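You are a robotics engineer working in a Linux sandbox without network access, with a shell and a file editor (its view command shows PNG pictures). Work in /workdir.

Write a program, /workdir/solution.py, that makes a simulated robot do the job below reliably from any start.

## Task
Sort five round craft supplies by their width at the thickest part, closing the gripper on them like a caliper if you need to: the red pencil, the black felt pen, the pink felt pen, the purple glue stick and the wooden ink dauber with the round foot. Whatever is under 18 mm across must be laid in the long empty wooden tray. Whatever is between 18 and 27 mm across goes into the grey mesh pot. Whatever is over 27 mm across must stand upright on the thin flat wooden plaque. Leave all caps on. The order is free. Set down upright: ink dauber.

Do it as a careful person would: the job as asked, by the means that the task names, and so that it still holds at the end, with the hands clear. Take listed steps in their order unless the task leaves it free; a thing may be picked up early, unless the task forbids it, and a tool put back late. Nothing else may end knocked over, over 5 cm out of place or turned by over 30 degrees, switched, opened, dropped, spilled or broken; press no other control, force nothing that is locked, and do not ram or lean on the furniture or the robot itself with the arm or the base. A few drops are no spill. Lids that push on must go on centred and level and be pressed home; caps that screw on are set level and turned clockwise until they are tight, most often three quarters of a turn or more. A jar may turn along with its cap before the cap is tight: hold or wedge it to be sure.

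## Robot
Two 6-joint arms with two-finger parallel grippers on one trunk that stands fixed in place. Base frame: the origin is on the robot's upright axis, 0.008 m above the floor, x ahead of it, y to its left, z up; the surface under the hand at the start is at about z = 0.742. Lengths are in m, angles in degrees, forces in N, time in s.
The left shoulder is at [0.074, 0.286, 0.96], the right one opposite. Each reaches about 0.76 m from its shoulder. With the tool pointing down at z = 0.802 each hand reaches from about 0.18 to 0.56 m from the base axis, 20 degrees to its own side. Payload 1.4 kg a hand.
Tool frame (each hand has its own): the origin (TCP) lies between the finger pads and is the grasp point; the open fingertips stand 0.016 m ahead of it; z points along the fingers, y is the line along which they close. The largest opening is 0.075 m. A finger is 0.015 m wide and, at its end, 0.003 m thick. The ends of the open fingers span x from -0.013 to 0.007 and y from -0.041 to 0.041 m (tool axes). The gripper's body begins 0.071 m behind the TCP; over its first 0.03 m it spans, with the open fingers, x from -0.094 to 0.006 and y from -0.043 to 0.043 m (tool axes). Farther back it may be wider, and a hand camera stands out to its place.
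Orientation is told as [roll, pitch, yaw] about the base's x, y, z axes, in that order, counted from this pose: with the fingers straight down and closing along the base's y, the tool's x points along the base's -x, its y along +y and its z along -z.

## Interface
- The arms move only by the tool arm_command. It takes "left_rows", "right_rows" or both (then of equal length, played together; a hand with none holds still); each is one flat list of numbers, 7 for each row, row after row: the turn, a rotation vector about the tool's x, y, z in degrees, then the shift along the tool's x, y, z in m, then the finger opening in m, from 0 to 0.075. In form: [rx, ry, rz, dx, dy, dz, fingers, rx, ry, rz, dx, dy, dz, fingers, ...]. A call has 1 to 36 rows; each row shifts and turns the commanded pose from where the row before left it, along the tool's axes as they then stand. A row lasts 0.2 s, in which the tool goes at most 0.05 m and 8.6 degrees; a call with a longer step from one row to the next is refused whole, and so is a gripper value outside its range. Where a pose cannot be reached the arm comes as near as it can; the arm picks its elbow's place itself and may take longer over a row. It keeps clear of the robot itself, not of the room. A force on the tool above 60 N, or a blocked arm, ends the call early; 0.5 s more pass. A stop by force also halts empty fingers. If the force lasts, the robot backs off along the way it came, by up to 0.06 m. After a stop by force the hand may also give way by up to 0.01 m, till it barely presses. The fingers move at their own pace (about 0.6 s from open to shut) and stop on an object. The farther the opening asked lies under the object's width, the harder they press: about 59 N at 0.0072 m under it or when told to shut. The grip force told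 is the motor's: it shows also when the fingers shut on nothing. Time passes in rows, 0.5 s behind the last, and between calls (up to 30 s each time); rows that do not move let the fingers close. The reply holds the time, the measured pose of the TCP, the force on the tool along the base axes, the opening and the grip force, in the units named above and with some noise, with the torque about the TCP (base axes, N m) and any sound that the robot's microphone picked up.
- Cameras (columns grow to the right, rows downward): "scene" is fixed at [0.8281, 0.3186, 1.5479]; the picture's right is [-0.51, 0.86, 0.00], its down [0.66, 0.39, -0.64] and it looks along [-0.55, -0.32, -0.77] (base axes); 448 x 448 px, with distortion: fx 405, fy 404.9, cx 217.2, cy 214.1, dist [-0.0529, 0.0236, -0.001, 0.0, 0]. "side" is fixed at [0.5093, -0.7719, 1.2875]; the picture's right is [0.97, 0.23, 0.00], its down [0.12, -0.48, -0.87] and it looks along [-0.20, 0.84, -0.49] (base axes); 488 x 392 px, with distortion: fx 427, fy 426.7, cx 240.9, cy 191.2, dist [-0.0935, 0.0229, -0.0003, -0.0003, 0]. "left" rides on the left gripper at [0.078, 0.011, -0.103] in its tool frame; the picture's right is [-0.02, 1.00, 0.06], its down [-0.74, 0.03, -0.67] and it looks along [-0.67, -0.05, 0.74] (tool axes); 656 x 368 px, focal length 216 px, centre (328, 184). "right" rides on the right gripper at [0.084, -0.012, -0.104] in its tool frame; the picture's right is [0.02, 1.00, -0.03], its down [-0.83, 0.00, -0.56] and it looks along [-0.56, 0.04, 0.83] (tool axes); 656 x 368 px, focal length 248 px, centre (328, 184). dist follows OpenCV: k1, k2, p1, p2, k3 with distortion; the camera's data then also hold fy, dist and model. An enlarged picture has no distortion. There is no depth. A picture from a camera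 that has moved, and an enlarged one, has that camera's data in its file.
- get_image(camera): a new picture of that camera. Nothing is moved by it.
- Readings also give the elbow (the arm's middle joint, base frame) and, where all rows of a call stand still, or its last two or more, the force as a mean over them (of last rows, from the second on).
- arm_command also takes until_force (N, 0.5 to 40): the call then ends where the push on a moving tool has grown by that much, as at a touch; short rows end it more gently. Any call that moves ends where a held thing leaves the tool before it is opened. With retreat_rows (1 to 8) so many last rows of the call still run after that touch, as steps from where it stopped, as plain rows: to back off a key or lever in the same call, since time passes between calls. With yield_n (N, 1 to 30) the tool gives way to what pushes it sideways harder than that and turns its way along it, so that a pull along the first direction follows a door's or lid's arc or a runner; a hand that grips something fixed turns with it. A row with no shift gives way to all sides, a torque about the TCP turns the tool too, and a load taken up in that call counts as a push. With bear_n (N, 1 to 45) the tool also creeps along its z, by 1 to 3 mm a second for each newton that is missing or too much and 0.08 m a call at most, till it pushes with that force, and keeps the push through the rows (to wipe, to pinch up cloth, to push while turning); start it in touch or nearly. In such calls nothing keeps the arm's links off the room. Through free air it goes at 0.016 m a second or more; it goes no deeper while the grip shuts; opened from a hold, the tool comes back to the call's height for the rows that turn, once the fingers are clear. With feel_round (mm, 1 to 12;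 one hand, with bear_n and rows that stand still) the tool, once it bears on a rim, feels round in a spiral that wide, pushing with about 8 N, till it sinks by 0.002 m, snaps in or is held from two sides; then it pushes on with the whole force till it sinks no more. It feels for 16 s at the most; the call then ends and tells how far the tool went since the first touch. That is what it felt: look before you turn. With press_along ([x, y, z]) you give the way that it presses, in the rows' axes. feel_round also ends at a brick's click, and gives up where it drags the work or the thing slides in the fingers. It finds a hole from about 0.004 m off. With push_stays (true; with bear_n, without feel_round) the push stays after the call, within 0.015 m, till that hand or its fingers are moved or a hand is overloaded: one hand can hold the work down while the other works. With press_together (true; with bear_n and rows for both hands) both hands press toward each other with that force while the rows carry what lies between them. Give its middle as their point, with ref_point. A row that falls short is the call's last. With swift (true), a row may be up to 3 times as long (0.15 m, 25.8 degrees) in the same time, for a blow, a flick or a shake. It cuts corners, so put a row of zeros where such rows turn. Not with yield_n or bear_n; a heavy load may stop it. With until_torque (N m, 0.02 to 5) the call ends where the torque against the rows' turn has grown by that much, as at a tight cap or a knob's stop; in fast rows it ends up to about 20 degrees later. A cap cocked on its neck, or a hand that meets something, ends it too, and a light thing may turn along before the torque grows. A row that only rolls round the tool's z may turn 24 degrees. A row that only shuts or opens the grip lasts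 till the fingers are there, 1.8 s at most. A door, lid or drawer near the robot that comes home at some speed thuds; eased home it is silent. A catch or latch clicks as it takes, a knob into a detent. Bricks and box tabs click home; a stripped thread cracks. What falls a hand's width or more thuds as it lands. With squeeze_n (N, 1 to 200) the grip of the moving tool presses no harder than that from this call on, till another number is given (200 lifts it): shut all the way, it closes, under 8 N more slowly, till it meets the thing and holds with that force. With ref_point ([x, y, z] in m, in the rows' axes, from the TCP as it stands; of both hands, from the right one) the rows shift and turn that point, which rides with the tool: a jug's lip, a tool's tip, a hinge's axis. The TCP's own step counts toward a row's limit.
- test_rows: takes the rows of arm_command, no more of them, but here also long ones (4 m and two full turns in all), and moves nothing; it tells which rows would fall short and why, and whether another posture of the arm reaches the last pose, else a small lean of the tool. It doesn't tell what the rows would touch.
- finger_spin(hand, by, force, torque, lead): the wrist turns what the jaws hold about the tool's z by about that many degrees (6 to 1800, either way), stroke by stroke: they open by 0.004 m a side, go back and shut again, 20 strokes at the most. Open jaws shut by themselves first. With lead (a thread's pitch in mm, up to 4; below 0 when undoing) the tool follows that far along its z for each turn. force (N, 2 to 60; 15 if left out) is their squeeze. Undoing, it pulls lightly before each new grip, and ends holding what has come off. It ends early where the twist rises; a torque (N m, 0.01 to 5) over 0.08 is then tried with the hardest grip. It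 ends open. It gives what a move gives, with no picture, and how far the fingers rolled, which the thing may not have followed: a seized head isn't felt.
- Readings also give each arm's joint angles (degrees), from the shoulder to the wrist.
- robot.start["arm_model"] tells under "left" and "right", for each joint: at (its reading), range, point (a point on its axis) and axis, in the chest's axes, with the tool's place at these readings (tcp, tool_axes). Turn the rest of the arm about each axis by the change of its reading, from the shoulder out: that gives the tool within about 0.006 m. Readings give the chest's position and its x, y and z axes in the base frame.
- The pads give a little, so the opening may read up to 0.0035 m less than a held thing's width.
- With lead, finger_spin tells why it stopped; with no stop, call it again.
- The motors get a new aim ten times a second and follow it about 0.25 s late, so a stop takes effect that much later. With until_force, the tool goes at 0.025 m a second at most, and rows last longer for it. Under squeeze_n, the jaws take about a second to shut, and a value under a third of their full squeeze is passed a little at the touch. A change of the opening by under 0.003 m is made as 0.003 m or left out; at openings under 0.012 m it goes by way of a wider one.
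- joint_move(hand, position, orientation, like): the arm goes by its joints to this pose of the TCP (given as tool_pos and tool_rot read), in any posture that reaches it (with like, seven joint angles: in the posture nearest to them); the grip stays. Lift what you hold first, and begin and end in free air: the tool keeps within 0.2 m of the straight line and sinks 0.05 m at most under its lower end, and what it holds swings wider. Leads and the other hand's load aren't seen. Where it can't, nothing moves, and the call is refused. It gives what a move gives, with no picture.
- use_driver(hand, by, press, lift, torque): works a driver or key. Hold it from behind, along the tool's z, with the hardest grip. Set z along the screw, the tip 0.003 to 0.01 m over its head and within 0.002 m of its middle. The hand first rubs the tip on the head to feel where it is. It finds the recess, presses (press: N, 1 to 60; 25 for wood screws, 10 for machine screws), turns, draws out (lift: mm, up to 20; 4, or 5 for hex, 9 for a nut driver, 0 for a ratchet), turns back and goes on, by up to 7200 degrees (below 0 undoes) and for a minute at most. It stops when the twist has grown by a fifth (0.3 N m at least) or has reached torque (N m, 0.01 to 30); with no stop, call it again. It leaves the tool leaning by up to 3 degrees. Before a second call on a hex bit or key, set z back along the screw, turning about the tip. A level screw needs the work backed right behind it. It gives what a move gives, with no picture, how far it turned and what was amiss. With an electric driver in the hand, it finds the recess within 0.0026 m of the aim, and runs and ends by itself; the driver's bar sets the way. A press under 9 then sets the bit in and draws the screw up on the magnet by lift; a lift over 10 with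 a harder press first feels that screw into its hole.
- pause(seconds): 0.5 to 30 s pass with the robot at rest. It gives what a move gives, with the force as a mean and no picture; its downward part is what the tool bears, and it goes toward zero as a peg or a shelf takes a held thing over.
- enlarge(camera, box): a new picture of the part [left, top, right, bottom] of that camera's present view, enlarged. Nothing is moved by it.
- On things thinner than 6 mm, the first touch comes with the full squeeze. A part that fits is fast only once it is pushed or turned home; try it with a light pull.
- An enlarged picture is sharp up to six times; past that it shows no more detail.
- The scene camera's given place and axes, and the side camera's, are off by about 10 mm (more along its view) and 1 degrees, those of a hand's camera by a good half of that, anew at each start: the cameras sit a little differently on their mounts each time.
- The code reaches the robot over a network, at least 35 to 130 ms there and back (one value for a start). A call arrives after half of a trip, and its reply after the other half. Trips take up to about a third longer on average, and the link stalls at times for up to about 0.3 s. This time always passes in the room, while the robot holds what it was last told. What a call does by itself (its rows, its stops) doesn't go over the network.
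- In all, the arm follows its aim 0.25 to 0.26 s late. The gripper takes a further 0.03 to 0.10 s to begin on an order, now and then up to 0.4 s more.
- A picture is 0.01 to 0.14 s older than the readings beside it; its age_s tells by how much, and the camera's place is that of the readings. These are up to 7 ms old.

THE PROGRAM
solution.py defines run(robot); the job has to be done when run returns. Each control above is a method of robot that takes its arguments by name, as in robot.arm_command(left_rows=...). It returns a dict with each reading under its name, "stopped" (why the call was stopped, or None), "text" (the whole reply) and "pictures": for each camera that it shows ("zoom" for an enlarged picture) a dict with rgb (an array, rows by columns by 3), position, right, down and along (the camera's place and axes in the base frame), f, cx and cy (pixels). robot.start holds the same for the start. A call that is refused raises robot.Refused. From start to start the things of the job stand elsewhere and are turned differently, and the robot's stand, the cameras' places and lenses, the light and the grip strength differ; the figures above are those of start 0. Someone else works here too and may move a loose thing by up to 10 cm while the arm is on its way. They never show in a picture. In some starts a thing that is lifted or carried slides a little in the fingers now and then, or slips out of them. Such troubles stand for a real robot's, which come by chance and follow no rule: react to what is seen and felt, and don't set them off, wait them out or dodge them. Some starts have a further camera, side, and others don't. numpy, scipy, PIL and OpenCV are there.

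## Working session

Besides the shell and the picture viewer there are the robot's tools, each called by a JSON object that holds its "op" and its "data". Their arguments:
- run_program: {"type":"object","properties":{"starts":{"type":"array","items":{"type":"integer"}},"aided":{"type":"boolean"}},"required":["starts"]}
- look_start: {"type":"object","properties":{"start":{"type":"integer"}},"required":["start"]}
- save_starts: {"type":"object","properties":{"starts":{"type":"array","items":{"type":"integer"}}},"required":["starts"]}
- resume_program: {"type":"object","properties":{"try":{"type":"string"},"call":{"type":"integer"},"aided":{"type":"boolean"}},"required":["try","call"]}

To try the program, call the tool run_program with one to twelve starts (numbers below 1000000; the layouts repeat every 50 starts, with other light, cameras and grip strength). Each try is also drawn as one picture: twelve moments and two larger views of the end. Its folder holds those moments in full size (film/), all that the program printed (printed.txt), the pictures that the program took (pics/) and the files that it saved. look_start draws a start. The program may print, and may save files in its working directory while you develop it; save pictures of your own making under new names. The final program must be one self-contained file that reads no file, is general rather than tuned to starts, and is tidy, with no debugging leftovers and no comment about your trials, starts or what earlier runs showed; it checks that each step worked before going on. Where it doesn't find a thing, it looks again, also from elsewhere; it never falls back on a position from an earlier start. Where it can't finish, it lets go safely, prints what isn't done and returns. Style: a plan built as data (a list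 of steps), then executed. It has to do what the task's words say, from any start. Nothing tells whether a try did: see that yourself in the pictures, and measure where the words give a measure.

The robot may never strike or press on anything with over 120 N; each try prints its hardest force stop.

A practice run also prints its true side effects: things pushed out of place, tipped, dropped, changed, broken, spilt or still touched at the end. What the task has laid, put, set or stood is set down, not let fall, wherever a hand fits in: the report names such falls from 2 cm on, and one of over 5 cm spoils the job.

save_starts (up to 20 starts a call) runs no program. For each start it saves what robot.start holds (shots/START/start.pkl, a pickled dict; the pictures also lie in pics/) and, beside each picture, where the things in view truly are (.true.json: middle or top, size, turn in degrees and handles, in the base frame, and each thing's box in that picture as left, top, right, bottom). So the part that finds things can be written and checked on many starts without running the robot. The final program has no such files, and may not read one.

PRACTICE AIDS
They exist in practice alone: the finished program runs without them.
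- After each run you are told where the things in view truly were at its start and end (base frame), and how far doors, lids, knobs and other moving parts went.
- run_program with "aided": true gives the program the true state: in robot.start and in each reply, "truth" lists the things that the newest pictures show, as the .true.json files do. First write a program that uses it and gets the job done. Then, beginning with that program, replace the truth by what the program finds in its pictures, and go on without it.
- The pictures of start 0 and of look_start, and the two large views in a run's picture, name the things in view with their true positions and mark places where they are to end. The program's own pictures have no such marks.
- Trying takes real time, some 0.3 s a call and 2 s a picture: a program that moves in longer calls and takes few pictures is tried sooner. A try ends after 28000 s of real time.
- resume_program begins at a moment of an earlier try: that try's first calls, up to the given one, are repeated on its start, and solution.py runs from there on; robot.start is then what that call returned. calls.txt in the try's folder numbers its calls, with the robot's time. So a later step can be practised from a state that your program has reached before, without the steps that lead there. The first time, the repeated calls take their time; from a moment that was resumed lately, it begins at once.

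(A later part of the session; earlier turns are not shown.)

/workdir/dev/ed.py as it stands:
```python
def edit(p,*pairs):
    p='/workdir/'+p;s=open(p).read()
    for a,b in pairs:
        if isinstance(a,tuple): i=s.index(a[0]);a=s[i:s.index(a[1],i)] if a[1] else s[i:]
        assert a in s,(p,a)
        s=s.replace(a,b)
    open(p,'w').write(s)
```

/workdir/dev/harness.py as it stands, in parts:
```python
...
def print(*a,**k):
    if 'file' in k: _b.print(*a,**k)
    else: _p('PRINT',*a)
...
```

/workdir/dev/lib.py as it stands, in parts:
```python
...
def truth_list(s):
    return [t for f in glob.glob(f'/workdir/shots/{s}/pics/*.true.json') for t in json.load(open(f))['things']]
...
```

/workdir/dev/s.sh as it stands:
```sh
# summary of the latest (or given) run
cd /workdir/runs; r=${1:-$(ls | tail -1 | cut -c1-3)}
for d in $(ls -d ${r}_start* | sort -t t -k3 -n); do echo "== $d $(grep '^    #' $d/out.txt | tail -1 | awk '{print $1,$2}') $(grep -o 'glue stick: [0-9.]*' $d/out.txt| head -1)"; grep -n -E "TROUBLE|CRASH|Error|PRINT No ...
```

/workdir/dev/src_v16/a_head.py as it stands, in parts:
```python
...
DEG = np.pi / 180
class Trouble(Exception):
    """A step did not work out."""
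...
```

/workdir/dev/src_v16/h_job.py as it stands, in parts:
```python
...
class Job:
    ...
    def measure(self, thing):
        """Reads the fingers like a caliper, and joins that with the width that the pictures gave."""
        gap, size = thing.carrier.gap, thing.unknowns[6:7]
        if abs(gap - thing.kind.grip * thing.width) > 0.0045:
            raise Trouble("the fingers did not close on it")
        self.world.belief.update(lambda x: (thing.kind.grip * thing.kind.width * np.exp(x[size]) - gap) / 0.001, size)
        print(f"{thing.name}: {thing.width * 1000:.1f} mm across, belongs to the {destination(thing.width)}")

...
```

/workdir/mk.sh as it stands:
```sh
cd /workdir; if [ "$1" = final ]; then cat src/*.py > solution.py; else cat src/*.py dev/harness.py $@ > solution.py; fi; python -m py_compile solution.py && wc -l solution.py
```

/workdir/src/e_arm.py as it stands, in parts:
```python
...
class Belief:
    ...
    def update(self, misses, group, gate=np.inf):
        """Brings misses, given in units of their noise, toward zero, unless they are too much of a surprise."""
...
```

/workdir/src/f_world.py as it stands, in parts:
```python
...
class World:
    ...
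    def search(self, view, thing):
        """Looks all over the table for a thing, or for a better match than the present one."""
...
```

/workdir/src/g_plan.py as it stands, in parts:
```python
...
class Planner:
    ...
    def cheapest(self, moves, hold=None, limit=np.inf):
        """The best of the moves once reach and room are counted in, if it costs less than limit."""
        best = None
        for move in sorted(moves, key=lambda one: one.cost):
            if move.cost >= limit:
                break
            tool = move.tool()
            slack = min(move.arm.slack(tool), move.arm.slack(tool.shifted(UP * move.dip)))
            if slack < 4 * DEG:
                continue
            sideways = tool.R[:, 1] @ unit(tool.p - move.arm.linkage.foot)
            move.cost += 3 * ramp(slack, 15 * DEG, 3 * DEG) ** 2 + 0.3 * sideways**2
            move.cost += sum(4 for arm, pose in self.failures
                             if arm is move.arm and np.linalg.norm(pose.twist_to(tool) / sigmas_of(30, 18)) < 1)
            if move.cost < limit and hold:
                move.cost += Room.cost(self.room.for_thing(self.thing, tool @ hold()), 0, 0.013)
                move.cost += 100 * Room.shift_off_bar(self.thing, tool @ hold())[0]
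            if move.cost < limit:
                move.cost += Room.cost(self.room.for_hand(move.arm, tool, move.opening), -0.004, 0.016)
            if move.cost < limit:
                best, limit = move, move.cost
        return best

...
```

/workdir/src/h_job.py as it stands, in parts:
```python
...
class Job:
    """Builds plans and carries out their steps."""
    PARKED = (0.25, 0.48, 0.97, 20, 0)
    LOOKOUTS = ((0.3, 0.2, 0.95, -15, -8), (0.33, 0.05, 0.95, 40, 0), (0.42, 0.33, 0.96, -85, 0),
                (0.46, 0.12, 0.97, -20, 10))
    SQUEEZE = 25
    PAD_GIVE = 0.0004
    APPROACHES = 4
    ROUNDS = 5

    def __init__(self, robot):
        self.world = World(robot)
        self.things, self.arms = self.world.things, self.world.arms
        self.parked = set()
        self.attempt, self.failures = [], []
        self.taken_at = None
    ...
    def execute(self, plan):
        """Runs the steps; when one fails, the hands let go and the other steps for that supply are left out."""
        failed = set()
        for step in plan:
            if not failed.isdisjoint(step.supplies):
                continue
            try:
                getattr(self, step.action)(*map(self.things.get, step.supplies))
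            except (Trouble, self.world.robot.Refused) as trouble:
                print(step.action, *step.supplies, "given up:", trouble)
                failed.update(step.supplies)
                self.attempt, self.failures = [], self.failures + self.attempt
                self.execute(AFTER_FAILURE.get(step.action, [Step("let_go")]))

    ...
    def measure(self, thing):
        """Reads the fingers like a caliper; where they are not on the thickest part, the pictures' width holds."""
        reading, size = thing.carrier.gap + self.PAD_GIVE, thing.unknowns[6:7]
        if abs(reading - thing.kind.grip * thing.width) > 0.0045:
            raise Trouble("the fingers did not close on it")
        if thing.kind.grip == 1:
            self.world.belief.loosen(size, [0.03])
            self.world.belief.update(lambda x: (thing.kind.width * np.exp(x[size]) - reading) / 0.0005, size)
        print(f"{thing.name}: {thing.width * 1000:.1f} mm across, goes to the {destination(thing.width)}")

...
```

```bash
cd /workdir && export OMP_NUM_THREADS=1; sed -n '108,175p' runs/017_start59/out.txt | grep -E "STEP|approach|->|TROU"; awk 'NR>175' runs/017_start59/out.txt | grep -E "STEP (pick|place) red" -A1; cat > dev/cal.py <<'E'
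exec(open('/workdir/dev/lib.py').read())
import re
for d in sorted(glob.glob('/workdir/runs/01[347]_start*')):
    s=int(d.split('start')[1])%50;T={t['name']:t for t in truth_list(s) if 'size' in t}
    m=re.search(r'g ([\d.]+)/\d+ \nSTEP measure glue.*\nPRINT glue stick: ([\d.]+)',open(d+'/out.txt').read())
    print(s,T['glue stick']['size'][0],T.get('glue stick cap',{}).get('size',[0])[0],m[1],m[2],end=' | ')
E
python dev/cal.py
```

```text
STEP check pink felt pen cpu 16
STEP pick red pencil cpu 16
  approach right 296,-171,760 yaw 12 tilt 10 open 28 dip 30 cost 2.3
  -> True -0.2,-0.4,0.1,-0.2,0.3,0.0
STEP measure red pencil cpu 17
STEP lift red pencil cpu 17
STEP place red pencil cpu 17
TROUBLE place red pencil this grip cannot set it down there
STEP let_go cpu 17
  approach right 375,39,760 yaw 47 tilt 9 open 15 dip 20 cost 4.8
  -> True 1.1,1.8,0.3,0.4,-0.2,-0.1
STEP pick black felt pen cpu 18
  approach left 244,279,760 yaw 4 tilt -10 open 33 dip 30 cost 4.8
  -> True -1.7,-0.6,0.7,-0.1,0.3,0.1
STEP measure black felt pen cpu 19
STEP lift black felt pen cpu 19
STEP place black felt pen cpu 19
  approach left 279,171,764 yaw 65 tilt -11 open 20 dip 15 cost 0.9
  -> True 0.6,-1.3,0.2,0.2,0.1,0.2
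STEP pick red pencil cpu 21
  approach left 377,42,760 yaw -133 tilt -0 open 27 dip 30 cost 1.9
--
STEP place red pencil cpu 22
  approach left 302,139,763 yaw -114 tilt -0 open 15 dip 15 cost 1.7
20 0.022 0.022 21.8 22.5 | 21 0.026 0.026 25.5 25.4 | 22 0.025 0.025 25.9 25.4 | 23 0.025 0.025 25.1 25.2 | 24 0.025 0.025 25.6 24.9 | 25 0.026 0.026 27.0 25.6 | 26 0.025 0.025 25.7 24.8 | 27 0.025 0.025 24.6 24.6 | 28 0.024 0.024 23.8 23.9 | 29 0.025 0.025 26.2 25.2 | 30 0.023 0.023 24.5 23.9 | 31 0.024 0.024 24.8 23.8 | 32 0.024 0.024 25.0 24.3 | 33 0.026 0.026 25.4 25.8 | 34 0.022 0.022 22.8 22.7 | 0 0.024 0.024 24.2 24.0 | 33 0.026 0.026 26.0 26.2 | 8 0.022 0.022 23.0 23.2 | 9 0.024 0.024 23.8 24.3 | 10 0.023 0.023 24.1 24.2 | 11 0.024 0.024 24.6 24.9 | 12 0.023 0.023 22.6 23.1 | 13 0.023 0.023 23.5 23.7 | 28 0.024 0.024 23.9 24.2 | 
```

```bash
cd /workdir && for r in 013_start25 014_start29 014_start30 014_start32 017_start60 013_start20 017_start62; do echo -n "$r: "; awk '/STEP pick/{printf " |%s ",$3} /^    #/{split($12,a,"/"); if(a[2]>10) printf "%s%s/%s ",$3,a[1],a[2]} END{print ""}' runs/$r/out.txt | cut -c1-520; done; grep -B8 -A3 "STEP measure glue" runs/013_start25/out.txt | grep -v "err\|\[" | cut -c1-120; head -3 runs/013_start25/out.txt; grep -m3 "g \(29\|30\|31\)" runs/013_start25/out.txt
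```

```text
013_start25:  |ink r22.6/22 r22.6/22 r22.6/22 r22.6/22 r22.6/22  |glue r27.0/21 r27.0/21 r27.0/20 r27.0/21 r27.0/21 r27.0/20 r27.0/20 r27.0/20  |black l11.7/24 l11.7/23 l11.7/23 l11.7/24 l11.7/24  |pink l11.7/22 l11.7/22 l11.7/22 l11.7/22 l11.7/22  |red r7.3/45 r7.3/45 r7.3/44 r7.3/45 r7.3/45 r7.3/45 r7.3/45 
014_start29:  |ink r22.7/24 r22.7/23 r22.7/24 r22.7/23 r22.7/24  |black l11.8/21 l11.8/22 l11.8/22 l11.8/22 l11.8/22 l11.8/21  |red r7.3/36 r7.3/35 r7.3/35 r7.3/35 r7.3/36  |pink l11.8/21 l11.8/22 l11.8/22 l11.8/22 l11.8/22 l11.8/22  |glue r26.2/24 r26.2/24 r26.2/24 r26.2/24 r26.2/24 
014_start30:  |ink r22.8/22 r22.8/22 r22.8/22 r22.8/22 r22.8/22 r22.8/22 r22.8/22 r22.8/22  |black l11.6/21 l11.6/22 l11.6/22 l11.6/21 l11.6/21 l11.6/22  |pink l11.6/22 l11.6/22 l11.6/21 l11.6/22 l11.6/22 l11.6/21 l11.6/22 l11.6/21  |red l6.8/41 l6.8/42 l6.8/40 l6.8/42 l6.8/41 l6.8/42 l6.8/41 l6.8/42  |glue r24.5/21 r24.5/21 r24.5/21 r24.5/20 r24.5/21 r24.5/21 
014_start32:  |ink r22.6/23 r22.6/23 r22.6/23 r22.6/24 r22.6/23  |red r7.0/38 r7.0/38 r7.0/38 r7.0/38 r7.0/38 r7.0/38 r7.0/38  |glue r25.0/25 r25.0/24 r25.0/24 r25.0/24 r25.0/24  |pink l11.6/22 l11.6/21 l11.6/22 l11.6/22 l11.6/22  |black l11.7/22 l11.6/22 l11.6/21 l11.6/22 l11.6/22 l11.6/22 
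017_start60:  |ink r22.3/24 r22.3/24 r22.3/23 r22.3/23 r22.3/23  |black l11.5/24 l11.5/23 l11.5/24 l11.5/24 l11.5/24  |red l6.8/44 l6.8/44 l6.8/42 l6.8/43 l6.8/43 l6.8/42 l6.8/43 l6.8/43  |pink l11.5/24 l11.5/25 l11.5/25 l11.5/24 l11.5/24  |glue r24.1/21 r24.1/21 r24.1/21 r24.1/22 r24.1/21 r24.1/22 r24.1/21 r24.1/21 
013_start20:  |ink r22.7/23 r22.7/24 r22.7/23 r22.7/23 r22.7/24  |black l11.8/22 l11.8/22 l11.8/22 l11.8/23 l11.8/21  |pink l11.8/22 l11.8/23 l11.8/23 l11.8/22 l11.8/23 l11.8/23 l11.8/22 l11.8/23  |glue r21.8/23 r21.8/23 r21.8/23 r21.8/23 r21.8/23 r21.8/22 r21.8/23  |red r7.0/43 r7.0/43 r7.0/43 r7.0/43 r7.0/43 
017_start62:  |ink r22.7/23 r22.7/23 r22.7/23 r22.7/23 r22.7/23  |pink l11.8/22 l11.8/21 l11.8/21 l11.8/22 l11.6/21 l11.6/21 l11.6/21  |red r7.0/37 r7.0/36 r7.0/36 r7.0/36 r7.0/37 r7.0/36  |black l11.8/21 l11.8/22 l11.8/21 l11.8/21 l11.8/21  |glue l22.6/23 l22.6/23 l22.6/23 l22.6/23 l22.6/23 l22.6/23 l22.6/23 l22.6/23 
    #32 64s r n5 p 414.7,-117.4,839.8 r -1,-32,27 F 0,-0,2 g 45.6/0 
    #34 65s r n3 p 414.5,-117.0,840.8 r -0,-32,27 F -4,-2,-0 g 45.6/0 
    #35 66s r n3 p 416.7,-115.4,841.3 r -0,-32,27 F -2,-1,1 g 45.6/0 
  -> True 0.7,0.5,0.4,0.3,-0.1,-0.0
    #36 69s r n3 p 417.3,-115.9,841.6 r -1,-32,27 F -1,-1,1 g 27.0/21 
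STEP measure glue stick cpu 14
PRINT glue stick: 25.6 mm across, belongs to the pot
STEP lift glue stick cpu 14
    #37 71s r n8 p 412.8,-119.0,862.6 r -1,-31,27 F -0,-0,-4 g 27.0/21 
STEP survey cpu 0
    #1 4s l n15 p 251.6,480.2,969.5 r 0,0,20 F 3,2,1 g 75.0/0 
    #2 7s r n15 p 251.8,-481.7,970.6 r -0,-0,-20 F 3,-3,2 g 75.0/0 
    #5 19s l n19 p 302.5,200.4,952.0 r 0,8,-15 F -0,0,2 g 30.3/0 
    #7 25s l n15 p 251.0,475.6,970.1 r 2,1,19 F 3,3,2 g 30.3/0 
    #8 29s r n19 p 300.2,-201.7,956.1 r -0,7,15 F 0,0,2 g 29.6/0 
```

```bash
cd /workdir && cat > dev/e1.py <<'E'
exec(open('/workdir/dev/ed.py').read())
edit('src/h_job.py',
("    PAD_GIVE = 0.0004\n",""),
(('        """Reads the fingers like a caliper','        print(f"{thing.name}: {'),'''        """Reads the fingers like a caliper, and joins that with the width that the pictures gave."""
        kind, gap, size = thing.kind, thing.carrier.gap, thing.unknowns[6:7]
        if abs(gap - kind.grip * thing.width) > 0.0045:
            raise Trouble("the fingers did not close on it")
        self.world.belief.update(lambda x: (kind.grip * kind.width * np.exp(x[size]) - gap) / 0.001, size)
'''),
("except (Trouble, self.world.robot.Refused) as","except (Trouble, self.world.robot.Refused, np.linalg.LinAlgError) as"))
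edit('src/g_plan.py',("            if slack < 4 * DEG:\n","            if slack < (2.2 if self.thing.carrier else 5) * DEG:\n"))
E
python dev/e1.py; sh mk.sh
```

```text
1581 solution.py
```

{"op": "run_program", "data": {"starts": [64,65,66,67,68,69,75,80,101,104,109,184]}}

```text
start 64: the program ran to its end; ended at 227 s after 125 calls; force stops 0; side effects: none; picture: runs/018_start64/film.png
truly, at the start (base frame, m): black felt pen middle [0.253, 0.236, 0.756], turned -89.0 degrees; pencil tray top [0.294, 0.089, 0.753], turned 27.0 degrees; pink felt pen middle [0.246, -0.054, 0.756], turned -89.0 degrees; red pencil middle [0.305, -0.214, 0.754], turned -104.0 degrees; ink dauber middle [0.397, -0.168, 0.783], turned 4.0 degrees; plaque 2 face top [0.486, -0.217, 0.754], turned -163.0 degrees; glue stick middle [0.373, -0.233, 0.791], turned -96.0 degrees; pen pot top [0.53, -0.078, 0.755], turned -74.0 degrees; glue stick cap middle [0.373, -0.233, 0.829], turned -96.0 degrees; wooden plaque middle [0.486, -0.217, 0.752], turned -163.0 degrees; crumpled pink paper ball middle [0.534, -0.381, 0.763], turned -60.0 degrees; black felt pen cap middle [0.202, 0.236, 0.756], turned -89.0 degrees; rubber stamp middle [0.619, -0.28, 0.787], turned -127.0 degrees; lilac blossom paper middle [0.606, 0.38, 0.752], its own corners [[0.641, 0.455, 0.75], [0.643, 0.305, 0.75], [0.642, 0.305, 0.751], [0.641, 0.455, 0.751]], 51% lying open; pencil tray middle [0.294, 0.089, 0.756], turned 27.0 degrees; pen pot middle [0.53, -0.078, 0.803], turned -74.0 degrees
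truly, at the end (base frame, m): black felt pen middle [0.306, 0.061, 0.759], turned -63.0 degrees; pencil tray top [0.295, 0.086, 0.753], turned 27.0 degrees; pink felt pen middle [0.296, 0.087, 0.759], turned -63.0 degrees; red pencil middle [0.277, 0.115, 0.757], turned -153.0 degrees; ink dauber middle [0.485, -0.216, 0.787], turned -6.0 degrees; plaque 2 face top [0.486, -0.217, 0.754], turned -163.0 degrees; glue stick middle [0.538, -0.069, 0.795], turned -62.0 degrees; pen pot top [0.53, -0.078, 0.755], turned -74.0 degrees; crumpled pink paper ball middle [0.534, -0.381, 0.763], turned -60.0 degrees; crumpled green paper ball middle [0.481, 0.691, 0.763], turned -89.0 degrees; wooden plaque middle [0.486, -0.217, 0.752], turned -163.0 degrees; lilac blossom paper middle [0.606, 0.38, 0.752], its own corners [[0.641, 0.455, 0.75], [0.643, 0.305, 0.75], [0.642, 0.305, 0.751], [0.641, 0.455, 0.751]], 51% lying open; pencil tray middle [0.295, 0.086, 0.756], turned 27.0 degrees
truly, parts that move: ink pad lid turns from 0 (shut) to 120 (open) degrees: -0 at the start, -0 to -0 on the way, -0 at the end

start 65: the program ran to its end; ended at 214 s after 115 calls; force stops 0; side effects: none; picture: runs/018_start65/film.png
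truly, at the start (base frame, m): black felt pen middle [0.294, 0.22, 0.747], turned -96.0 degrees; pencil tray top [0.383, 0.059, 0.744], turned -102.0 degrees; pink felt pen middle [0.253, -0.067, 0.747], turned -96.0 degrees; red pencil middle [0.288, -0.227, 0.744], turned -109.0 degrees; ink dauber middle [0.374, -0.25, 0.773], turned 95.0 degrees; plaque 2 face top [0.466, -0.301, 0.745], turned 28.0 degrees; glue stick middle [0.408, -0.189, 0.78], turned -86.0 degrees; pen pot top [0.504, -0.181, 0.745], turned -180.0 degrees; glue stick cap middle [0.408, -0.189, 0.817], turned -86.0 degrees; black felt pen cap middle [0.244, 0.225, 0.747], turned -96.0 degrees; wooden plaque middle [0.466, -0.301, 0.743], turned 28.0 degrees; pen pot middle [0.504, -0.181, 0.791], turned -180.0 degrees; pink felt pen cap middle [0.203, -0.062, 0.747], turned -96.0 degrees; pencil tray middle [0.383, 0.059, 0.747], turned -102.0 degrees; crumpled pink paper ball middle [0.514, -0.412, 0.754], turned -49.0 degrees; ink pad lid middle [0.611, -0.18, 0.756], turned to -0.0 degrees (shut 0.0, open 120.0)
truly, at the end (base frame, m): black felt pen middle [0.413, 0.049, 0.75], turned 167.0 degrees; pencil tray top [0.383, 0.059, 0.744], turned -102.0 degrees; pink felt pen middle [0.381, 0.062, 0.75], turned -12.0 degrees; red pencil middle [0.35, 0.064, 0.747], turned -103.0 degrees; ink dauber middle [0.466, -0.301, 0.777], turned 85.0 degrees; plaque 2 face top [0.466, -0.301, 0.745], turned 28.0 degrees; glue stick middle [0.504, -0.181, 0.784], turned -68.0 degrees; pen pot top [0.504, -0.181, 0.745], turned -179.0 degrees; crumpled pink paper ball middle [0.514, -0.412, 0.754], turned -49.0 degrees; wooden plaque middle [0.466, -0.301, 0.743], turned 28.0 degrees; glue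 stick cap middle [0.504, -0.181, 0.821], turned -68.0 degrees; crumpled green paper ball middle [0.574, 0.645, 0.754], turned -96.0 degrees; pen pot middle [0.504, -0.181, 0.791], turned -179.0 degrees; shavings tray middle [0.638, -0.435, 0.766], turned -96.0 degrees
truly, parts that move: ink pad lid turns from 0 (shut) to 120 (open) degrees: -0 at the start, -0 to -0 on the way, -0 at the end; sharpener crank turns from 0 (shut) to 360 (open) degrees: 0 at the start, 0 to 0 on the way, 0 at the end

start 66: the program ran to its end; ended at 219 s after 116 calls; force stops 0; side effects: none; picture: runs/018_start66/film.png
truly, at the start (base frame, m): black felt pen middle [0.272, 0.285, 0.752], turned -88.0 degrees; pencil tray top [0.373, 0.095, 0.748], turned -13.0 degrees; pink felt pen middle [0.271, -0.005, 0.752], turned -88.0 degrees; red pencil middle [0.323, -0.159, 0.749], turned -20.0 degrees; ink dauber middle [0.421, -0.111, 0.778], turned -138.0 degrees; plaque 2 face top [0.536, -0.21, 0.749], turned 111.0 degrees; glue stick middle [0.457, -0.218, 0.785], turned -72.0 degrees; pen pot top [0.527, -0.037, 0.75], turned 10.0 degrees; glue stick cap middle [0.457, -0.218, 0.822], turned -72.0 degrees; crumpled pink paper ball middle [0.542, -0.328, 0.759], turned -40.0 degrees; wooden plaque middle [0.536, -0.21, 0.747], turned 111.0 degrees; black felt pen cap middle [0.221, 0.283, 0.752], turned -88.0 degrees; bone folder middle [0.55, 0.158, 0.748], turned -21.0 degrees; pencil tray middle [0.373, 0.095, 0.751], turned -13.0 degrees; rubber stamp middle [0.621, -0.256, 0.782], turned -117.0 degrees; lilac blossom paper middle [0.622, 0.436, 0.747], its own corners [[0.655, 0.512, 0.746], [0.66, 0.362, 0.746], [0.66, 0.362, 0.746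], [0.655, 0.512, 0.746]], 51% lying open
truly, at the end (base frame, m): black felt pen middle [0.383, 0.128, 0.755], turned -104.0 degrees; pencil tray top [0.373, 0.095, 0.748], turned -13.0 degrees; pink felt pen middle [0.375, 0.094, 0.755], turned -104.0 degrees; red pencil middle [0.366, 0.063, 0.752], turned -13.0 degrees; ink dauber middle [0.537, -0.209, 0.782], turned -155.0 degrees; plaque 2 face top [0.536, -0.21, 0.749], turned 111.0 degrees; glue stick middle [0.523, -0.038, 0.789], turned -53.0 degrees; pen pot top [0.521, -0.037, 0.75], turned 12.0 degrees; crumpled pink paper ball middle [0.542, -0.328, 0.759], turned -40.0 degrees; black felt pen cap middle [0.334, 0.14, 0.755], turned -104.0 degrees; cotton swab middle [0.624, 0.58, 0.79], turned -46.0 degrees; cotton swab middle [0.623, 0.585, 0.786], turned -71.0 degrees; cotton swab middle [0.625, 0.584, 0.786], turned -115.0 degrees; cotton swab middle [0.628, 0.579, 0.785], turned -155.0 degrees; cotton swab middle [0.624, 0.594, 0.786], turned -163.0 degrees; lilac blossom paper middle [0.622, 0.436, 0.747], its own corners [[0.655, 0.512, 0.746], [0.66, 0.362, 0.746], [0.66, 0.362, 0.746], [0.655, 0.512, 0.746]], 51% lying open
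truly, parts that move: sharpener crank turns from 0 (shut) to 360 (open) degrees: 0 at the start, 0 to 0 on the way, 0 at the end; ink pad lid turns from 0 (shut) to 120 (open) degrees: -0 at the start, -0 to -0 on the way, -0 at the end

start 67: the program ran to its end; ended at 229 s after 122 calls; force stops 0; side effects: none; picture: runs/018_start67/film.png
truly, at the start (base frame, m): black felt pen middle [0.257, 0.297, 0.753], turned -86.0 degrees; pencil tray top [0.365, 0.158, 0.75], turned 104.0 degrees; pink felt pen middle [0.269, 0.007, 0.753], turned -86.0 degrees; red pencil middle [0.301, -0.087, 0.751], turned -135.0 degrees; ink dauber middle [0.424, -0.068, 0.779], turned 151.0 degrees; plaque 2 face top [0.526, -0.134, 0.751], turned 68.0 degrees; glue stick middle [0.446, -0.25, 0.786], turned -104.0 degrees; pen pot top [0.555, -0.004, 0.751], turned -66.0 degrees; glue stick cap middle [0.446, -0.25, 0.823], turned -104.0 degrees; crumpled pink paper ball middle [0.503, -0.298, 0.76], turned -35.0 degrees; pencil tray middle [0.365, 0.158, 0.753], turned 104.0 degrees; black felt pen cap middle [0.206, 0.293, 0.753], turned -86.0 degrees; wooden plaque middle [0.526, -0.134, 0.749], turned 68.0 degrees; rubber stamp middle [0.62, -0.219, 0.784], turned -44.0 degrees; bone folder middle [0.569, 0.14, 0.75], turned -38.0 degrees; lilac blossom paper middle [0.599, 0.464, 0.749], its own corners [[0.629, 0.542, 0.747], [0.641, 0.392, 0.747], [0.641, 0.392, 0.747], [0.629, 0.542, 0.747]], 51% lying open
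truly, at the end (base frame, m): black felt pen middle [0.331, 0.148, 0.756], turned -167.0 degrees; pencil tray top [0.365, 0.158, 0.75], turned 104.0 degrees; pink felt pen middle [0.364, 0.155, 0.756], turned -167.0 degrees; red pencil middle [0.398, 0.165, 0.754], turned 103.0 degrees; ink dauber middle [0.526, -0.136, 0.783], turned 138.0 degrees; plaque 2 face top [0.526, -0.134, 0.751], turned 68.0 degrees; glue stick middle [0.561, 0.001, 0.79], turned -81.0 degrees; pen pot top [0.555, -0.004, 0.751], turned -66.0 degrees; black felt pen cap middle [0.32, 0.197, 0.756], turned -167.0 degrees; pink felt pen cap middle [0.352, 0.204, 0.756], turned -167.0 degrees; crumpled pink paper ball middle [0.503, -0.298, 0.76], turned -35.0 degrees; pencil tray middle [0.365, 0.158, 0.753], turned 104.0 degrees; crumpled green paper ball middle [0.453, 0.766, 0.761], turned -86.0 degrees; lilac blossom paper middle [0.599, 0.464, 0.749], its own corners [[0.629, 0.542, 0.747], [0.641, 0.392, 0.747], [0.641, 0.392, 0.747], [0.629, 0.542, 0.747]], 51% lying open; red paper vase middle [0.624, 0.582, 0.768], turned -94.0 degrees
truly, parts that move: sharpener crank turns from 0 (shut) to 360 (open) degrees: 0 at the start, 0 to 0 on the way, 0 at the end; ink pad lid turns from 0 (shut) to 120 (open) degrees: -0 at the start, -0 to -0 on the way, -0 at the end

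start 68: the program ran to its end; ended at 279 s after 147 calls; force stops 1, the hardest at 60 N; side effects: none; picture: runs/018_start68/film.png
truly, at the start (base frame, m): black felt pen middle [0.258, 0.226, 0.761], turned -94.0 degrees; pencil tray top [0.395, 0.175, 0.758], turned -100.0 degrees; pink felt pen middle [0.228, -0.062, 0.761], turned -94.0 degrees; red pencil middle [0.284, -0.253, 0.758], turned -117.0 degrees; ink dauber middle [0.393, -0.141, 0.787], turned -8.0 degrees; plaque 2 face top [0.419, -0.25, 0.759], turned 85.0 degrees; glue stick middle [0.476, -0.264, 0.795], turned -93.0 degrees; pen pot top [0.418, -0.064, 0.759], turned 140.0 degrees; glue stick cap middle [0.476, -0.264, 0.833], turned -93.0 degrees; wooden plaque middle [0.419, -0.25, 0.757], turned 85.0 degrees; crumpled pink paper ball middle [0.426, -0.388, 0.769], turned -140.0 degrees; rubber stamp middle [0.504, -0.339, 0.792], turned -52.0 degrees; pencil tray middle [0.395, 0.175, 0.761], turned -100.0 degrees; black felt pen cap middle [0.208, 0.23, 0.761], turned -94.0 degrees; pen pot middle [0.418, -0.064, 0.805], turned 140.0 degrees; lilac blossom paper middle [0.621, 0.342, 0.756], its own corners [[0.663, 0.414, 0.755], [0.652, 0.264, 0.755], [0.652, 0.264, 0.755], [0.662, 0.414, 0.755]], 51% lying open
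truly, at the end (base frame, m): black felt pen middle [0.427, 0.167, 0.764], turned 170.0 degrees; pencil tray top [0.395, 0.175, 0.758], turned -100.0 degrees; pink felt pen middle [0.362, 0.178, 0.764], turned 170.0 degrees; red pencil middle [0.395, 0.171, 0.761], turned -100.0 degrees; ink dauber middle [0.416, -0.252, 0.791], turned -67.0 degrees; plaque 2 face top [0.419, -0.25, 0.759], turned 85.0 degrees; glue stick middle [0.416, -0.067, 0.799], turned -65.0 degrees; pen pot top [0.418, -0.064, 0.759], turned 140.0 degrees; crumpled pink paper ball middle [0.426, -0.388, 0.769], turned -140.0 degrees; pink felt pen cap middle [0.371, 0.228, 0.764], turned 170.0 degrees; rubber stamp middle [0.504, -0.339, 0.792], turned -52.0 degrees; wooden plaque middle [0.419, -0.25, 0.757], turned 85.0 degrees; crumpled green paper ball middle [0.54, 0.602, 0.769], turned -144.0 degrees; black felt pen cap middle [0.436, 0.217, 0.764], turned 170.0 degrees; pencil tray middle [0.395, 0.175, 0.761], turned -100.0 degrees; cotton swab middle [0.608, 0.497, 0.8], turned -76.0 degrees
truly, parts that move: sharpener crank turns from 0 (shut) to 360 (open) degrees: 0 at the start, 0 to 0 on the way, 0 at the end; ink pad lid turns from 0 (shut) to 120 (open) degrees: -0 at the start, -0 to -0 on the way, -0 at the end

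start 69: the program ran to its end; ended at 239 s after 128 calls; force stops 0; side effects: none; picture: runs/018_start69/film.png
truly, at the start (base frame, m): black felt pen middle [0.229, 0.333, 0.756], turned -83.0 degrees; pencil tray top [0.338, 0.189, 0.753], turned 3.0 degrees; pink felt pen middle [0.252, 0.044, 0.756], turned -83.0 degrees; red pencil middle [0.352, -0.027, 0.754], turned 64.0 degrees; ink dauber middle [0.433, -0.041, 0.783], turned 107.0 degrees; plaque 2 face top [0.545, -0.091, 0.754], turned -92.0 degrees; glue stick middle [0.47, -0.102, 0.791], turned -73.0 degrees; pen pot top [0.51, 0.046, 0.754], turned 121.0 degrees; pencil tray middle [0.338, 0.189, 0.756], turned 3.0 degrees; bone folder middle [0.567, 0.269, 0.753], turned -16.0 degrees; glue stick cap middle [0.47, -0.102, 0.829], turned -73.0 degrees; crumpled pink paper ball middle [0.578, -0.196, 0.763], turned -56.0 degrees; black felt pen cap middle [0.178, 0.327, 0.756], turned -83.0 degrees; wooden plaque middle [0.545, -0.091, 0.752], turned -92.0 degrees; pen pot middle [0.51, 0.046, 0.799], turned 121.0 degrees; lilac blossom paper middle [0.564, 0.513, 0.752], its own corners [[0.591, 0.592, 0.75], [0.609, 0.443, 0.75], [0.609, 0.442, 0.751], [0.591, 0.591, 0.751]], 51% lying open
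truly, at the end (base frame, m): black felt pen middle [0.34, 0.19, 0.759], turned -87.0 degrees; pencil tray top [0.338, 0.189, 0.753], turned 3.0 degrees; pink felt pen middle [0.34, 0.156, 0.759], turned -86.0 degrees; red pencil middle [0.334, 0.223, 0.757], turned -177.0 degrees; ink dauber middle [0.55, -0.088, 0.787], turned 96.0 degrees; plaque 2 face top [0.545, -0.091, 0.754], turned -92.0 degrees; glue stick middle [0.508, 0.047, 0.795], turned -37.0 degrees; pen pot top [0.51, 0.046, 0.754], turned 121.0 degrees; black felt pen cap middle [0.289, 0.187, 0.759], turned -87.0 degrees; pencil tray middle [0.338, 0.189, 0.756], turned 3.0 degrees; lilac blossom paper middle [0.564, 0.513, 0.752], its own corners [[0.591, 0.592, 0.75], [0.609, 0.443, 0.75], [0.609, 0.442, 0.751], [0.591, 0.591, 0.751]], 51% lying open; pink felt pen cap middle [0.29, 0.152, 0.759], turned -86.0 degrees; crumpled green paper ball middle [0.407, 0.809, 0.764], turned -83.0 degrees; red paper vase middle [0.564, 0.679, 0.773], turned -118.0 degrees; bone folder middle [0.567, 0.269, 0.753], turned -16.0 degrees
truly, parts that move: ink pad lid turns from 0 (shut) to 120 (open) degrees: -0 at the start, -0 to -0 on the way, -0 at the end

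start 75: the program ran to its end; ended at 210 s after 124 calls; force stops 0; side effects: none; picture: runs/018_start75/film.png
truly, at the start (base frame, m): black felt pen middle [0.251, 0.262, 0.755], turned -90.0 degrees; pencil tray top [0.305, 0.13, 0.752], turned 170.0 degrees; pink felt pen middle [0.243, -0.028, 0.755], turned -90.0 degrees; red pencil middle [0.288, -0.23, 0.752], turned -168.0 degrees; ink dauber middle [0.394, -0.266, 0.781], turned 165.0 degrees; plaque 2 face top [0.502, -0.187, 0.753], turned 28.0 degrees; glue stick middle [0.418, -0.12, 0.791], turned -95.0 degrees; pen pot top [0.528, -0.08, 0.753], turned -105.0 degrees; crumpled pink paper ball middle [0.518, -0.297, 0.762], turned -126.0 degrees; glue stick cap middle [0.418, -0.12, 0.831], turned -95.0 degrees; wooden plaque middle [0.502, -0.187, 0.751], turned 28.0 degrees; rubber stamp middle [0.602, -0.275, 0.786], turned -72.0 degrees; pencil tray middle [0.305, 0.13, 0.755], turned 170.0 degrees; black felt pen cap middle [0.201, 0.261, 0.755], turned -90.0 degrees; lilac blossom paper middle [0.605, 0.404, 0.75], its own corners [[0.64, 0.479, 0.749], [0.641, 0.329, 0.749], [0.641, 0.329, 0.749], [0.64, 0.479, 0.749]], 51% lying open; pen pot middle [0.528, -0.08, 0.798], turned -105.0 degrees
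truly, at the end (base frame, m): black felt pen middle [0.313, 0.164, 0.758], turned -100.0 degrees; pencil tray top [0.305, 0.13, 0.752], turned 170.0 degrees; pink felt pen middle [0.301, 0.096, 0.758], turned -100.0 degrees; red pencil middle [0.303, 0.128, 0.755], turned 171.0 degrees; ink dauber middle [0.502, -0.188, 0.785], turned 173.0 degrees; plaque 2 face top [0.502, -0.187, 0.753], turned 28.0 degrees; glue stick middle [0.528, -0.078, 0.795], turned -116.0 degrees; pen pot top [0.528, -0.08, 0.753], turned -105.0 degrees; black felt pen cap middle [0.263, 0.172, 0.758], turned -100.0 degrees; crumpled pink paper ball middle [0.518, -0.297, 0.762], turned -126.0 degrees; pencil tray middle [0.305, 0.13, 0.755], turned 170.0 degrees; lilac blossom paper middle [0.605, 0.404, 0.75], its own corners [[0.64, 0.479, 0.749], [0.641, 0.329, 0.749], [0.641, 0.329, 0.749], [0.64, 0.479, 0.749]], 51% lying open; pink felt pen cap middle [0.251, 0.104, 0.758], turned -100.0 degrees; red paper vase middle [0.622, 0.614, 0.769], turned -48.0 degrees; wooden plaque middle [0.502, -0.187, 0.751], turned 28.0 degrees
truly, parts that move: ink pad lid turns from 0 (shut) to 120 (open) degrees: -0 at the start, -0 to -0 on the way, -0 at the end; sharpener crank turns from 0 (shut) to 360 (open) degrees: 0 at the start, 0 to 0 on the way, 0 at the end

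start 80: the program ran to its end; ended at 237 s after 124 calls; force stops 0; side effects: none; picture: runs/018_start80/film.png
truly, at the start (base frame, m): black felt pen middle [0.409, 0.246, 0.766], turned -94.0 degrees; pencil tray top [0.48, 0.087, 0.763], turned 83.0 degrees; pink felt pen middle [0.376, -0.043, 0.766], turned -94.0 degrees; red pencil middle [0.419, -0.146, 0.763], turned 147.0 degrees; ink dauber middle [0.416, -0.312, 0.792], turned -16.0 degrees; plaque 2 face top [0.606, -0.256, 0.764], turned -14.0 degrees; glue stick middle [0.533, -0.124, 0.798], turned -94.0 degrees; pen pot top [0.627, -0.114, 0.764], turned 95.0 degrees; black felt pen cap middle [0.359, 0.25, 0.766], turned -94.0 degrees; glue stick cap middle [0.533, -0.124, 0.834], turned -94.0 degrees; wooden plaque middle [0.606, -0.256, 0.762], turned -14.0 degrees; crumpled pink paper ball middle [0.613, -0.382, 0.772], turned -45.0 degrees; pencil tray middle [0.48, 0.087, 0.766], turned 83.0 degrees; pink felt pen cap middle [0.326, -0.039, 0.766], turned -94.0 degrees; pen pot middle [0.627, -0.114, 0.811], turned 95.0 degrees; rubber stamp middle [0.726, -0.299, 0.797], turned -54.0 degrees
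truly, at the end (base frame, m): black felt pen middle [0.444, 0.091, 0.769], turned 175.0 degrees; pencil tray top [0.48, 0.087, 0.763], turned 83.0 degrees; pink felt pen middle [0.511, 0.087, 0.769], turned -7.0 degrees; red pencil middle [0.478, 0.093, 0.766], turned 85.0 degrees; ink dauber middle [0.605, -0.257, 0.796], turned -10.0 degrees; plaque 2 face top [0.606, -0.256, 0.764], turned -14.0 degrees; glue stick middle [0.635, -0.111, 0.802], turned -96.0 degrees; pen pot top [0.627, -0.114, 0.764], turned 95.0 degrees; crumpled pink paper ball middle [0.613, -0.382, 0.772], turned -45.0 degrees; black felt pen cap middle [0.449, 0.141, 0.769], turned 175.0 degrees
truly, parts that move: ink pad lid turns from 0 (shut) to 120 (open) degrees: -0 at the start, -0 to -0 on the way, -0 at the end

start 101: the program ran to its end; ended at 237 s after 135 calls; force stops 0; side effects: none; picture: runs/018_start101/film.png
truly, at the start (base frame, m): black felt pen middle [0.267, 0.263, 0.749], turned -90.0 degrees; pencil tray top [0.327, 0.156, 0.746], turned 12.0 degrees; pink felt pen middle [0.256, -0.027, 0.749], turned -90.0 degrees; red pencil middle [0.359, -0.127, 0.747], turned -118.0 degrees; ink dauber middle [0.427, -0.112, 0.776], turned -157.0 degrees; plaque 2 face top [0.516, -0.164, 0.747], turned -126.0 degrees; glue stick middle [0.456, -0.254, 0.785], turned -91.0 degrees; pen pot top [0.51, -0.009, 0.747], turned -95.0 degrees; glue stick cap middle [0.456, -0.254, 0.825], turned -91.0 degrees; black felt pen cap middle [0.217, 0.263, 0.749], turned -90.0 degrees; pencil tray middle [0.327, 0.156, 0.749], turned 12.0 degrees; pink felt pen cap middle [0.205, -0.027, 0.749], turned -90.0 degrees; wooden plaque middle [0.516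, -0.164, 0.745], turned -126.0 degrees; pen pot middle [0.51, -0.009, 0.792], turned -95.0 degrees; crumpled pink paper ball middle [0.547, -0.344, 0.757], turned -96.0 degrees; rubber stamp middle [0.608, -0.285, 0.78], turned -121.0 degrees
truly, at the end (base frame, m): black felt pen middle [0.324, 0.192, 0.752], turned -78.0 degrees; pencil tray top [0.327, 0.156, 0.746], turned 12.0 degrees; pink felt pen middle [0.336, 0.122, 0.752], turned -78.0 degrees; red pencil middle [0.323, 0.154, 0.75], turned -168.0 degrees; ink dauber middle [0.517, -0.163, 0.78], turned 173.0 degrees; plaque 2 face top [0.516, -0.164, 0.747], turned -126.0 degrees; glue stick middle [0.509, -0.012, 0.789], turned -24.0 degrees; pen pot top [0.51, -0.009, 0.747], turned -95.0 degrees; crumpled green paper ball middle [0.438, 0.688, 0.756], turned -44.0 degrees; black felt pen cap middle [0.275, 0.182, 0.752], turned -78.0 degrees; crumpled pink paper ball middle [0.547, -0.344, 0.757], turned -96.0 degrees; pencil tray middle [0.327, 0.156, 0.749], turned 12.0 degrees; pink felt pen cap middle [0.286, 0.111, 0.752], turned -78.0 degrees; lilac blossom paper middle [0.622, 0.401, 0.745], its own corners [[0.658, 0.476, 0.743], [0.658, 0.326, 0.743], [0.658, 0.326, 0.744], [0.658, 0.476, 0.744]], 51% lying open
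truly, parts that move: ink pad lid turns from 0 (shut) to 120 (open) degrees: -0 at the start, -0 to -0 on the way, -0 at the end; sharpener crank turns from 0 (shut) to 360 (open) degrees: 0 at the start, 0 to 0 on the way, 0 at the end

start 104: the program ran to its end; ended at 244 s after 130 calls; force stops 0; side effects: none; picture: runs/018_start104/film.png
truly, at the start (base frame, m): black felt pen middle [0.317, 0.184, 0.746], turned -96.0 degrees; pencil tray top [0.413, 0.057, 0.743], turned 175.0 degrees; pink felt pen middle [0.276, -0.104, 0.746], turned -96.0 degrees; red pencil middle [0.378, -0.191, 0.744], turned 96.0 degrees; ink dauber middle [0.443, -0.191, 0.773], turned -151.0 degrees; plaque 2 face top [0.494, -0.324, 0.744], turned 124.0 degrees; glue stick middle [0.443, -0.336, 0.778], turned -80.0 degrees; pen pot top [0.55, -0.127, 0.745], turned 94.0 degrees; black felt pen cap middle [0.266, 0.189, 0.746], turned -96.0 degrees; glue stick cap middle [0.443, -0.336, 0.813], turned -80.0 degrees; pink felt pen cap middle [0.226, -0.098, 0.746], turned -96.0 degrees; wooden plaque middle [0.494, -0.324, 0.742], turned 124.0 degrees; pencil tray middle [0.413, 0.057, 0.746], turned 175.0 degrees; pen pot middle [0.55, -0.127, 0.792], turned 94.0 degrees; crumpled pink paper ball middle [0.458, -0.417, 0.754], turned -150.0 degrees
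truly, at the end (base frame, m): black felt pen middle [0.418, 0.09, 0.749], turned -95.0 degrees; pencil tray top [0.413, 0.057, 0.743], turned 175.0 degrees; pink felt pen middle [0.416, 0.057, 0.749], turned -95.0 degrees; red pencil middle [0.413, 0.024, 0.747], turned -4.0 degrees; ink dauber middle [0.493, -0.323, 0.777], turned -170.0 degrees; plaque 2 face top [0.494, -0.324, 0.744], turned 124.0 degrees; glue stick middle [0.549, -0.127, 0.782], turned -55.0 degrees; pen pot top [0.55, -0.127, 0.745], turned 94.0 degrees; crumpled pink paper ball middle [0.458, -0.417, 0.754], turned -150.0 degrees; wooden plaque middle [0.494, -0.324, 0.742], turned 124.0 degrees; rubber stamp middle [0.608, -0.403, 0.777], turned -141.0 degrees; crumpled green paper ball middle [0.564, 0.642, 0.753], turned -69.0 degrees
truly, parts that move: ink pad lid turns from 0 (shut) to 120 (open) degrees: -0 at the start, -0 to -0 on the way, -0 at the end; sharpener crank turns from 0 (shut) to 360 (open) degrees: 0 at the start, 0 to 0 on the way, 0 at the end

start 109: the program ran to its end; ended at 250 s after 136 calls; force stops 0; side effects: none; picture: runs/018_start109/film.png
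truly, at the start (base frame, m): black felt pen middle [0.228, 0.281, 0.75], turned -87.0 degrees; pencil tray top [0.304, 0.143, 0.746], turned 65.0 degrees; pink felt pen middle [0.233, -0.01, 0.75], turned -87.0 degrees; red pencil middle [0.299, -0.166, 0.747], turned 12.0 degrees; ink dauber middle [0.403, -0.186, 0.776], turned -102.0 degrees; plaque 2 face top [0.494, -0.138, 0.747], turned -18.0 degrees; glue stick middle [0.393, -0.115, 0.783], turned -97.0 degrees; pen pot top [0.501, 0.036, 0.748], turned -159.0 degrees; crumpled pink paper ball middle [0.534, -0.308, 0.757], turned -48.0 degrees; glue stick cap middle [0.393, -0.115, 0.82], turned -97.0 degrees; pencil tray middle [0.304, 0.143, 0.749], turned 65.0 degrees; wooden plaque middle [0.494, -0.138, 0.745], turned -18.0 degrees; rubber stamp middle [0.6, -0.237, 0.78], turned -112.0 degrees; black felt pen cap middle [0.177, 0.278, 0.75], turned -87.0 degrees; lilac blossom paper middle [0.574, 0.439, 0.745], its own corners [[0.606, 0.516, 0.744], [0.614, 0.366, 0.744], [0.614, 0.366, 0.744], [0.606, 0.516, 0.744]], 51% lying open; bone folder middle [0.6, 0.171, 0.746], turned -2.0 degrees
truly, at the end (base frame, m): black felt pen middle [0.303, 0.146, 0.753], turned -24.0 degrees; pencil tray top [0.304, 0.143, 0.746], turned 65.0 degrees; pink felt pen middle [0.334, 0.132, 0.753], turned -25.0 degrees; red pencil middle [0.273, 0.157, 0.75], turned 65.0 degrees; ink dauber middle [0.493, -0.138, 0.78], turned -100.0 degrees; plaque 2 face top [0.494, -0.138, 0.747], turned -18.0 degrees; glue stick middle [0.496, 0.039, 0.788], turned -76.0 degrees; pen pot top [0.501, 0.036, 0.748], turned -159.0 degrees; cotton swab middle [0.531, 0.602, 0.781], turned -122.0 degrees; cotton swab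 middle [0.536, 0.594, 0.782], turned -31.0 degrees; cotton swab middle [0.54, 0.592, 0.786], turned -6.0 degrees; cotton swab middle [0.534, 0.601, 0.781], turned -4.0 degrees; cotton swab middle [0.538, 0.596, 0.782], turned -75.0 degrees; cotton swab middle [0.541, 0.6, 0.782], turned -88.0 degrees; cotton swab middle [0.543, 0.593, 0.781], turned -114.0 degrees; cotton swab middle [0.545, 0.594, 0.782], turned -62.0 degrees
truly, parts that move: sharpener crank turns from 0 (shut) to 360 (open) degrees: 0 at the start, 0 to 0 on the way, 0 at the end; ink pad lid turns from 0 (shut) to 120 (open) degrees: -0 at the start, -0 to -0 on the way, -0 at the end

start 184: the program ran to its end; ended at 263 s after 137 calls; force stops 0; side effects: none; picture: runs/018_start184/film.png
truly, at the start (base frame, m): black felt pen middle [0.276, 0.245, 0.75], turned -87.0 degrees; pencil tray top [0.345, 0.089, 0.746], turned -152.0 degrees; pink felt pen middle [0.282, -0.045, 0.75], turned -87.0 degrees; red pencil middle [0.338, -0.151, 0.747], turned -98.0 degrees; ink dauber middle [0.379, -0.162, 0.776], turned -94.0 degrees; plaque 2 face top [0.556, -0.253, 0.747], turned -23.0 degrees; glue stick middle [0.429, -0.105, 0.78], turned -71.0 degrees; pen pot top [0.562, -0.052, 0.748], turned -99.0 degrees; glue stick cap middle [0.429, -0.105, 0.815], turned -71.0 degrees; wooden plaque middle [0.556, -0.253, 0.745], turned -23.0 degrees; black felt pen cap middle [0.225, 0.242, 0.75], turned -87.0 degrees; crumpled pink paper ball middle [0.615, -0.342, 0.758], turned -99.0 degrees; pencil tray middle [0.345, 0.089, 0.749], turned -152.0 degrees; bone folder middle [0.602, 0.142, 0.747], turned -30.0 degrees; lilac blossom paper middle [0.621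, 0.405, 0.745], its own corners [[0.653, 0.482, 0.744], [0.662, 0.332, 0.744], [0.661, 0.332, 0.744], [0.653, 0.482, 0.744]], 51% lying open; pen pot middle [0.562, -0.052, 0.795], turned -99.0 degrees
truly, at the end (base frame, m): black felt pen middle [0.331, 0.12, 0.753], turned -62.0 degrees; pencil tray top [0.345, 0.089, 0.746], turned -152.0 degrees; pink felt pen middle [0.364, 0.06, 0.753], turned -62.0 degrees; red pencil middle [0.343, 0.087, 0.75], turned -152.0 degrees; ink dauber middle [0.556, -0.253, 0.78], turned -112.0 degrees; plaque 2 face top [0.556, -0.253, 0.747], turned -23.0 degrees; glue stick middle [0.568, -0.057, 0.784], turned -84.0 degrees; pen pot top [0.561, -0.052, 0.748], turned -99.0 degrees; crumpled green paper ball middle [0.482, 0.71, 0.758], turned -87.0 degrees; lilac blossom paper middle [0.621, 0.405, 0.745], its own corners [[0.653, 0.482, 0.744], [0.662, 0.332, 0.744], [0.661, 0.332, 0.744], [0.653, 0.482, 0.744]], 51% lying open; wooden plaque middle [0.556, -0.253, 0.745], turned -23.0 degrees; crumpled pink paper ball middle [0.615, -0.342, 0.758], turned -99.0 degrees; black felt pen cap middle [0.286, 0.097, 0.753], turned -62.0 degrees
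truly, parts that move: sharpener crank turns from 0 (shut) to 360 (open) degrees: 0 at the start, 0 to 0 on the way, 0 at the end; ink pad lid turns from 0 (shut) to 120 (open) degrees: -0 at the start, -0 to -0 on the way, -0 at the end
```

```bash
cd /workdir && sh dev/s.sh
```

```text
== 018_start64 #125 227s glue stick: 25.0
== 018_start65 #115 214s glue stick: 24.0
== 018_start66 #116 219s glue stick: 24.3
== 018_start67 #122 229s glue stick: 24.4
== 018_start68 #147 279s glue stick: 24.4
149:TROUBLE pick red pencil stopped in row 5 (right hand): the force on the tool passed its limit at 60 N (the readings are from after the stop); the commanded pose is no
== 018_start69 #128 239s glue stick: 25.2
== 018_start75 #124 210s glue stick: 26.0
== 018_start80 #124 237s glue stick: 23.6
== 018_start101 #135 236s glue stick: 25.9
== 018_start104 #130 244s glue stick: 23.0
== 018_start109 #136 250s glue stick: 24.3
== 018_start184 #137 263s glue stick: 22.5
```

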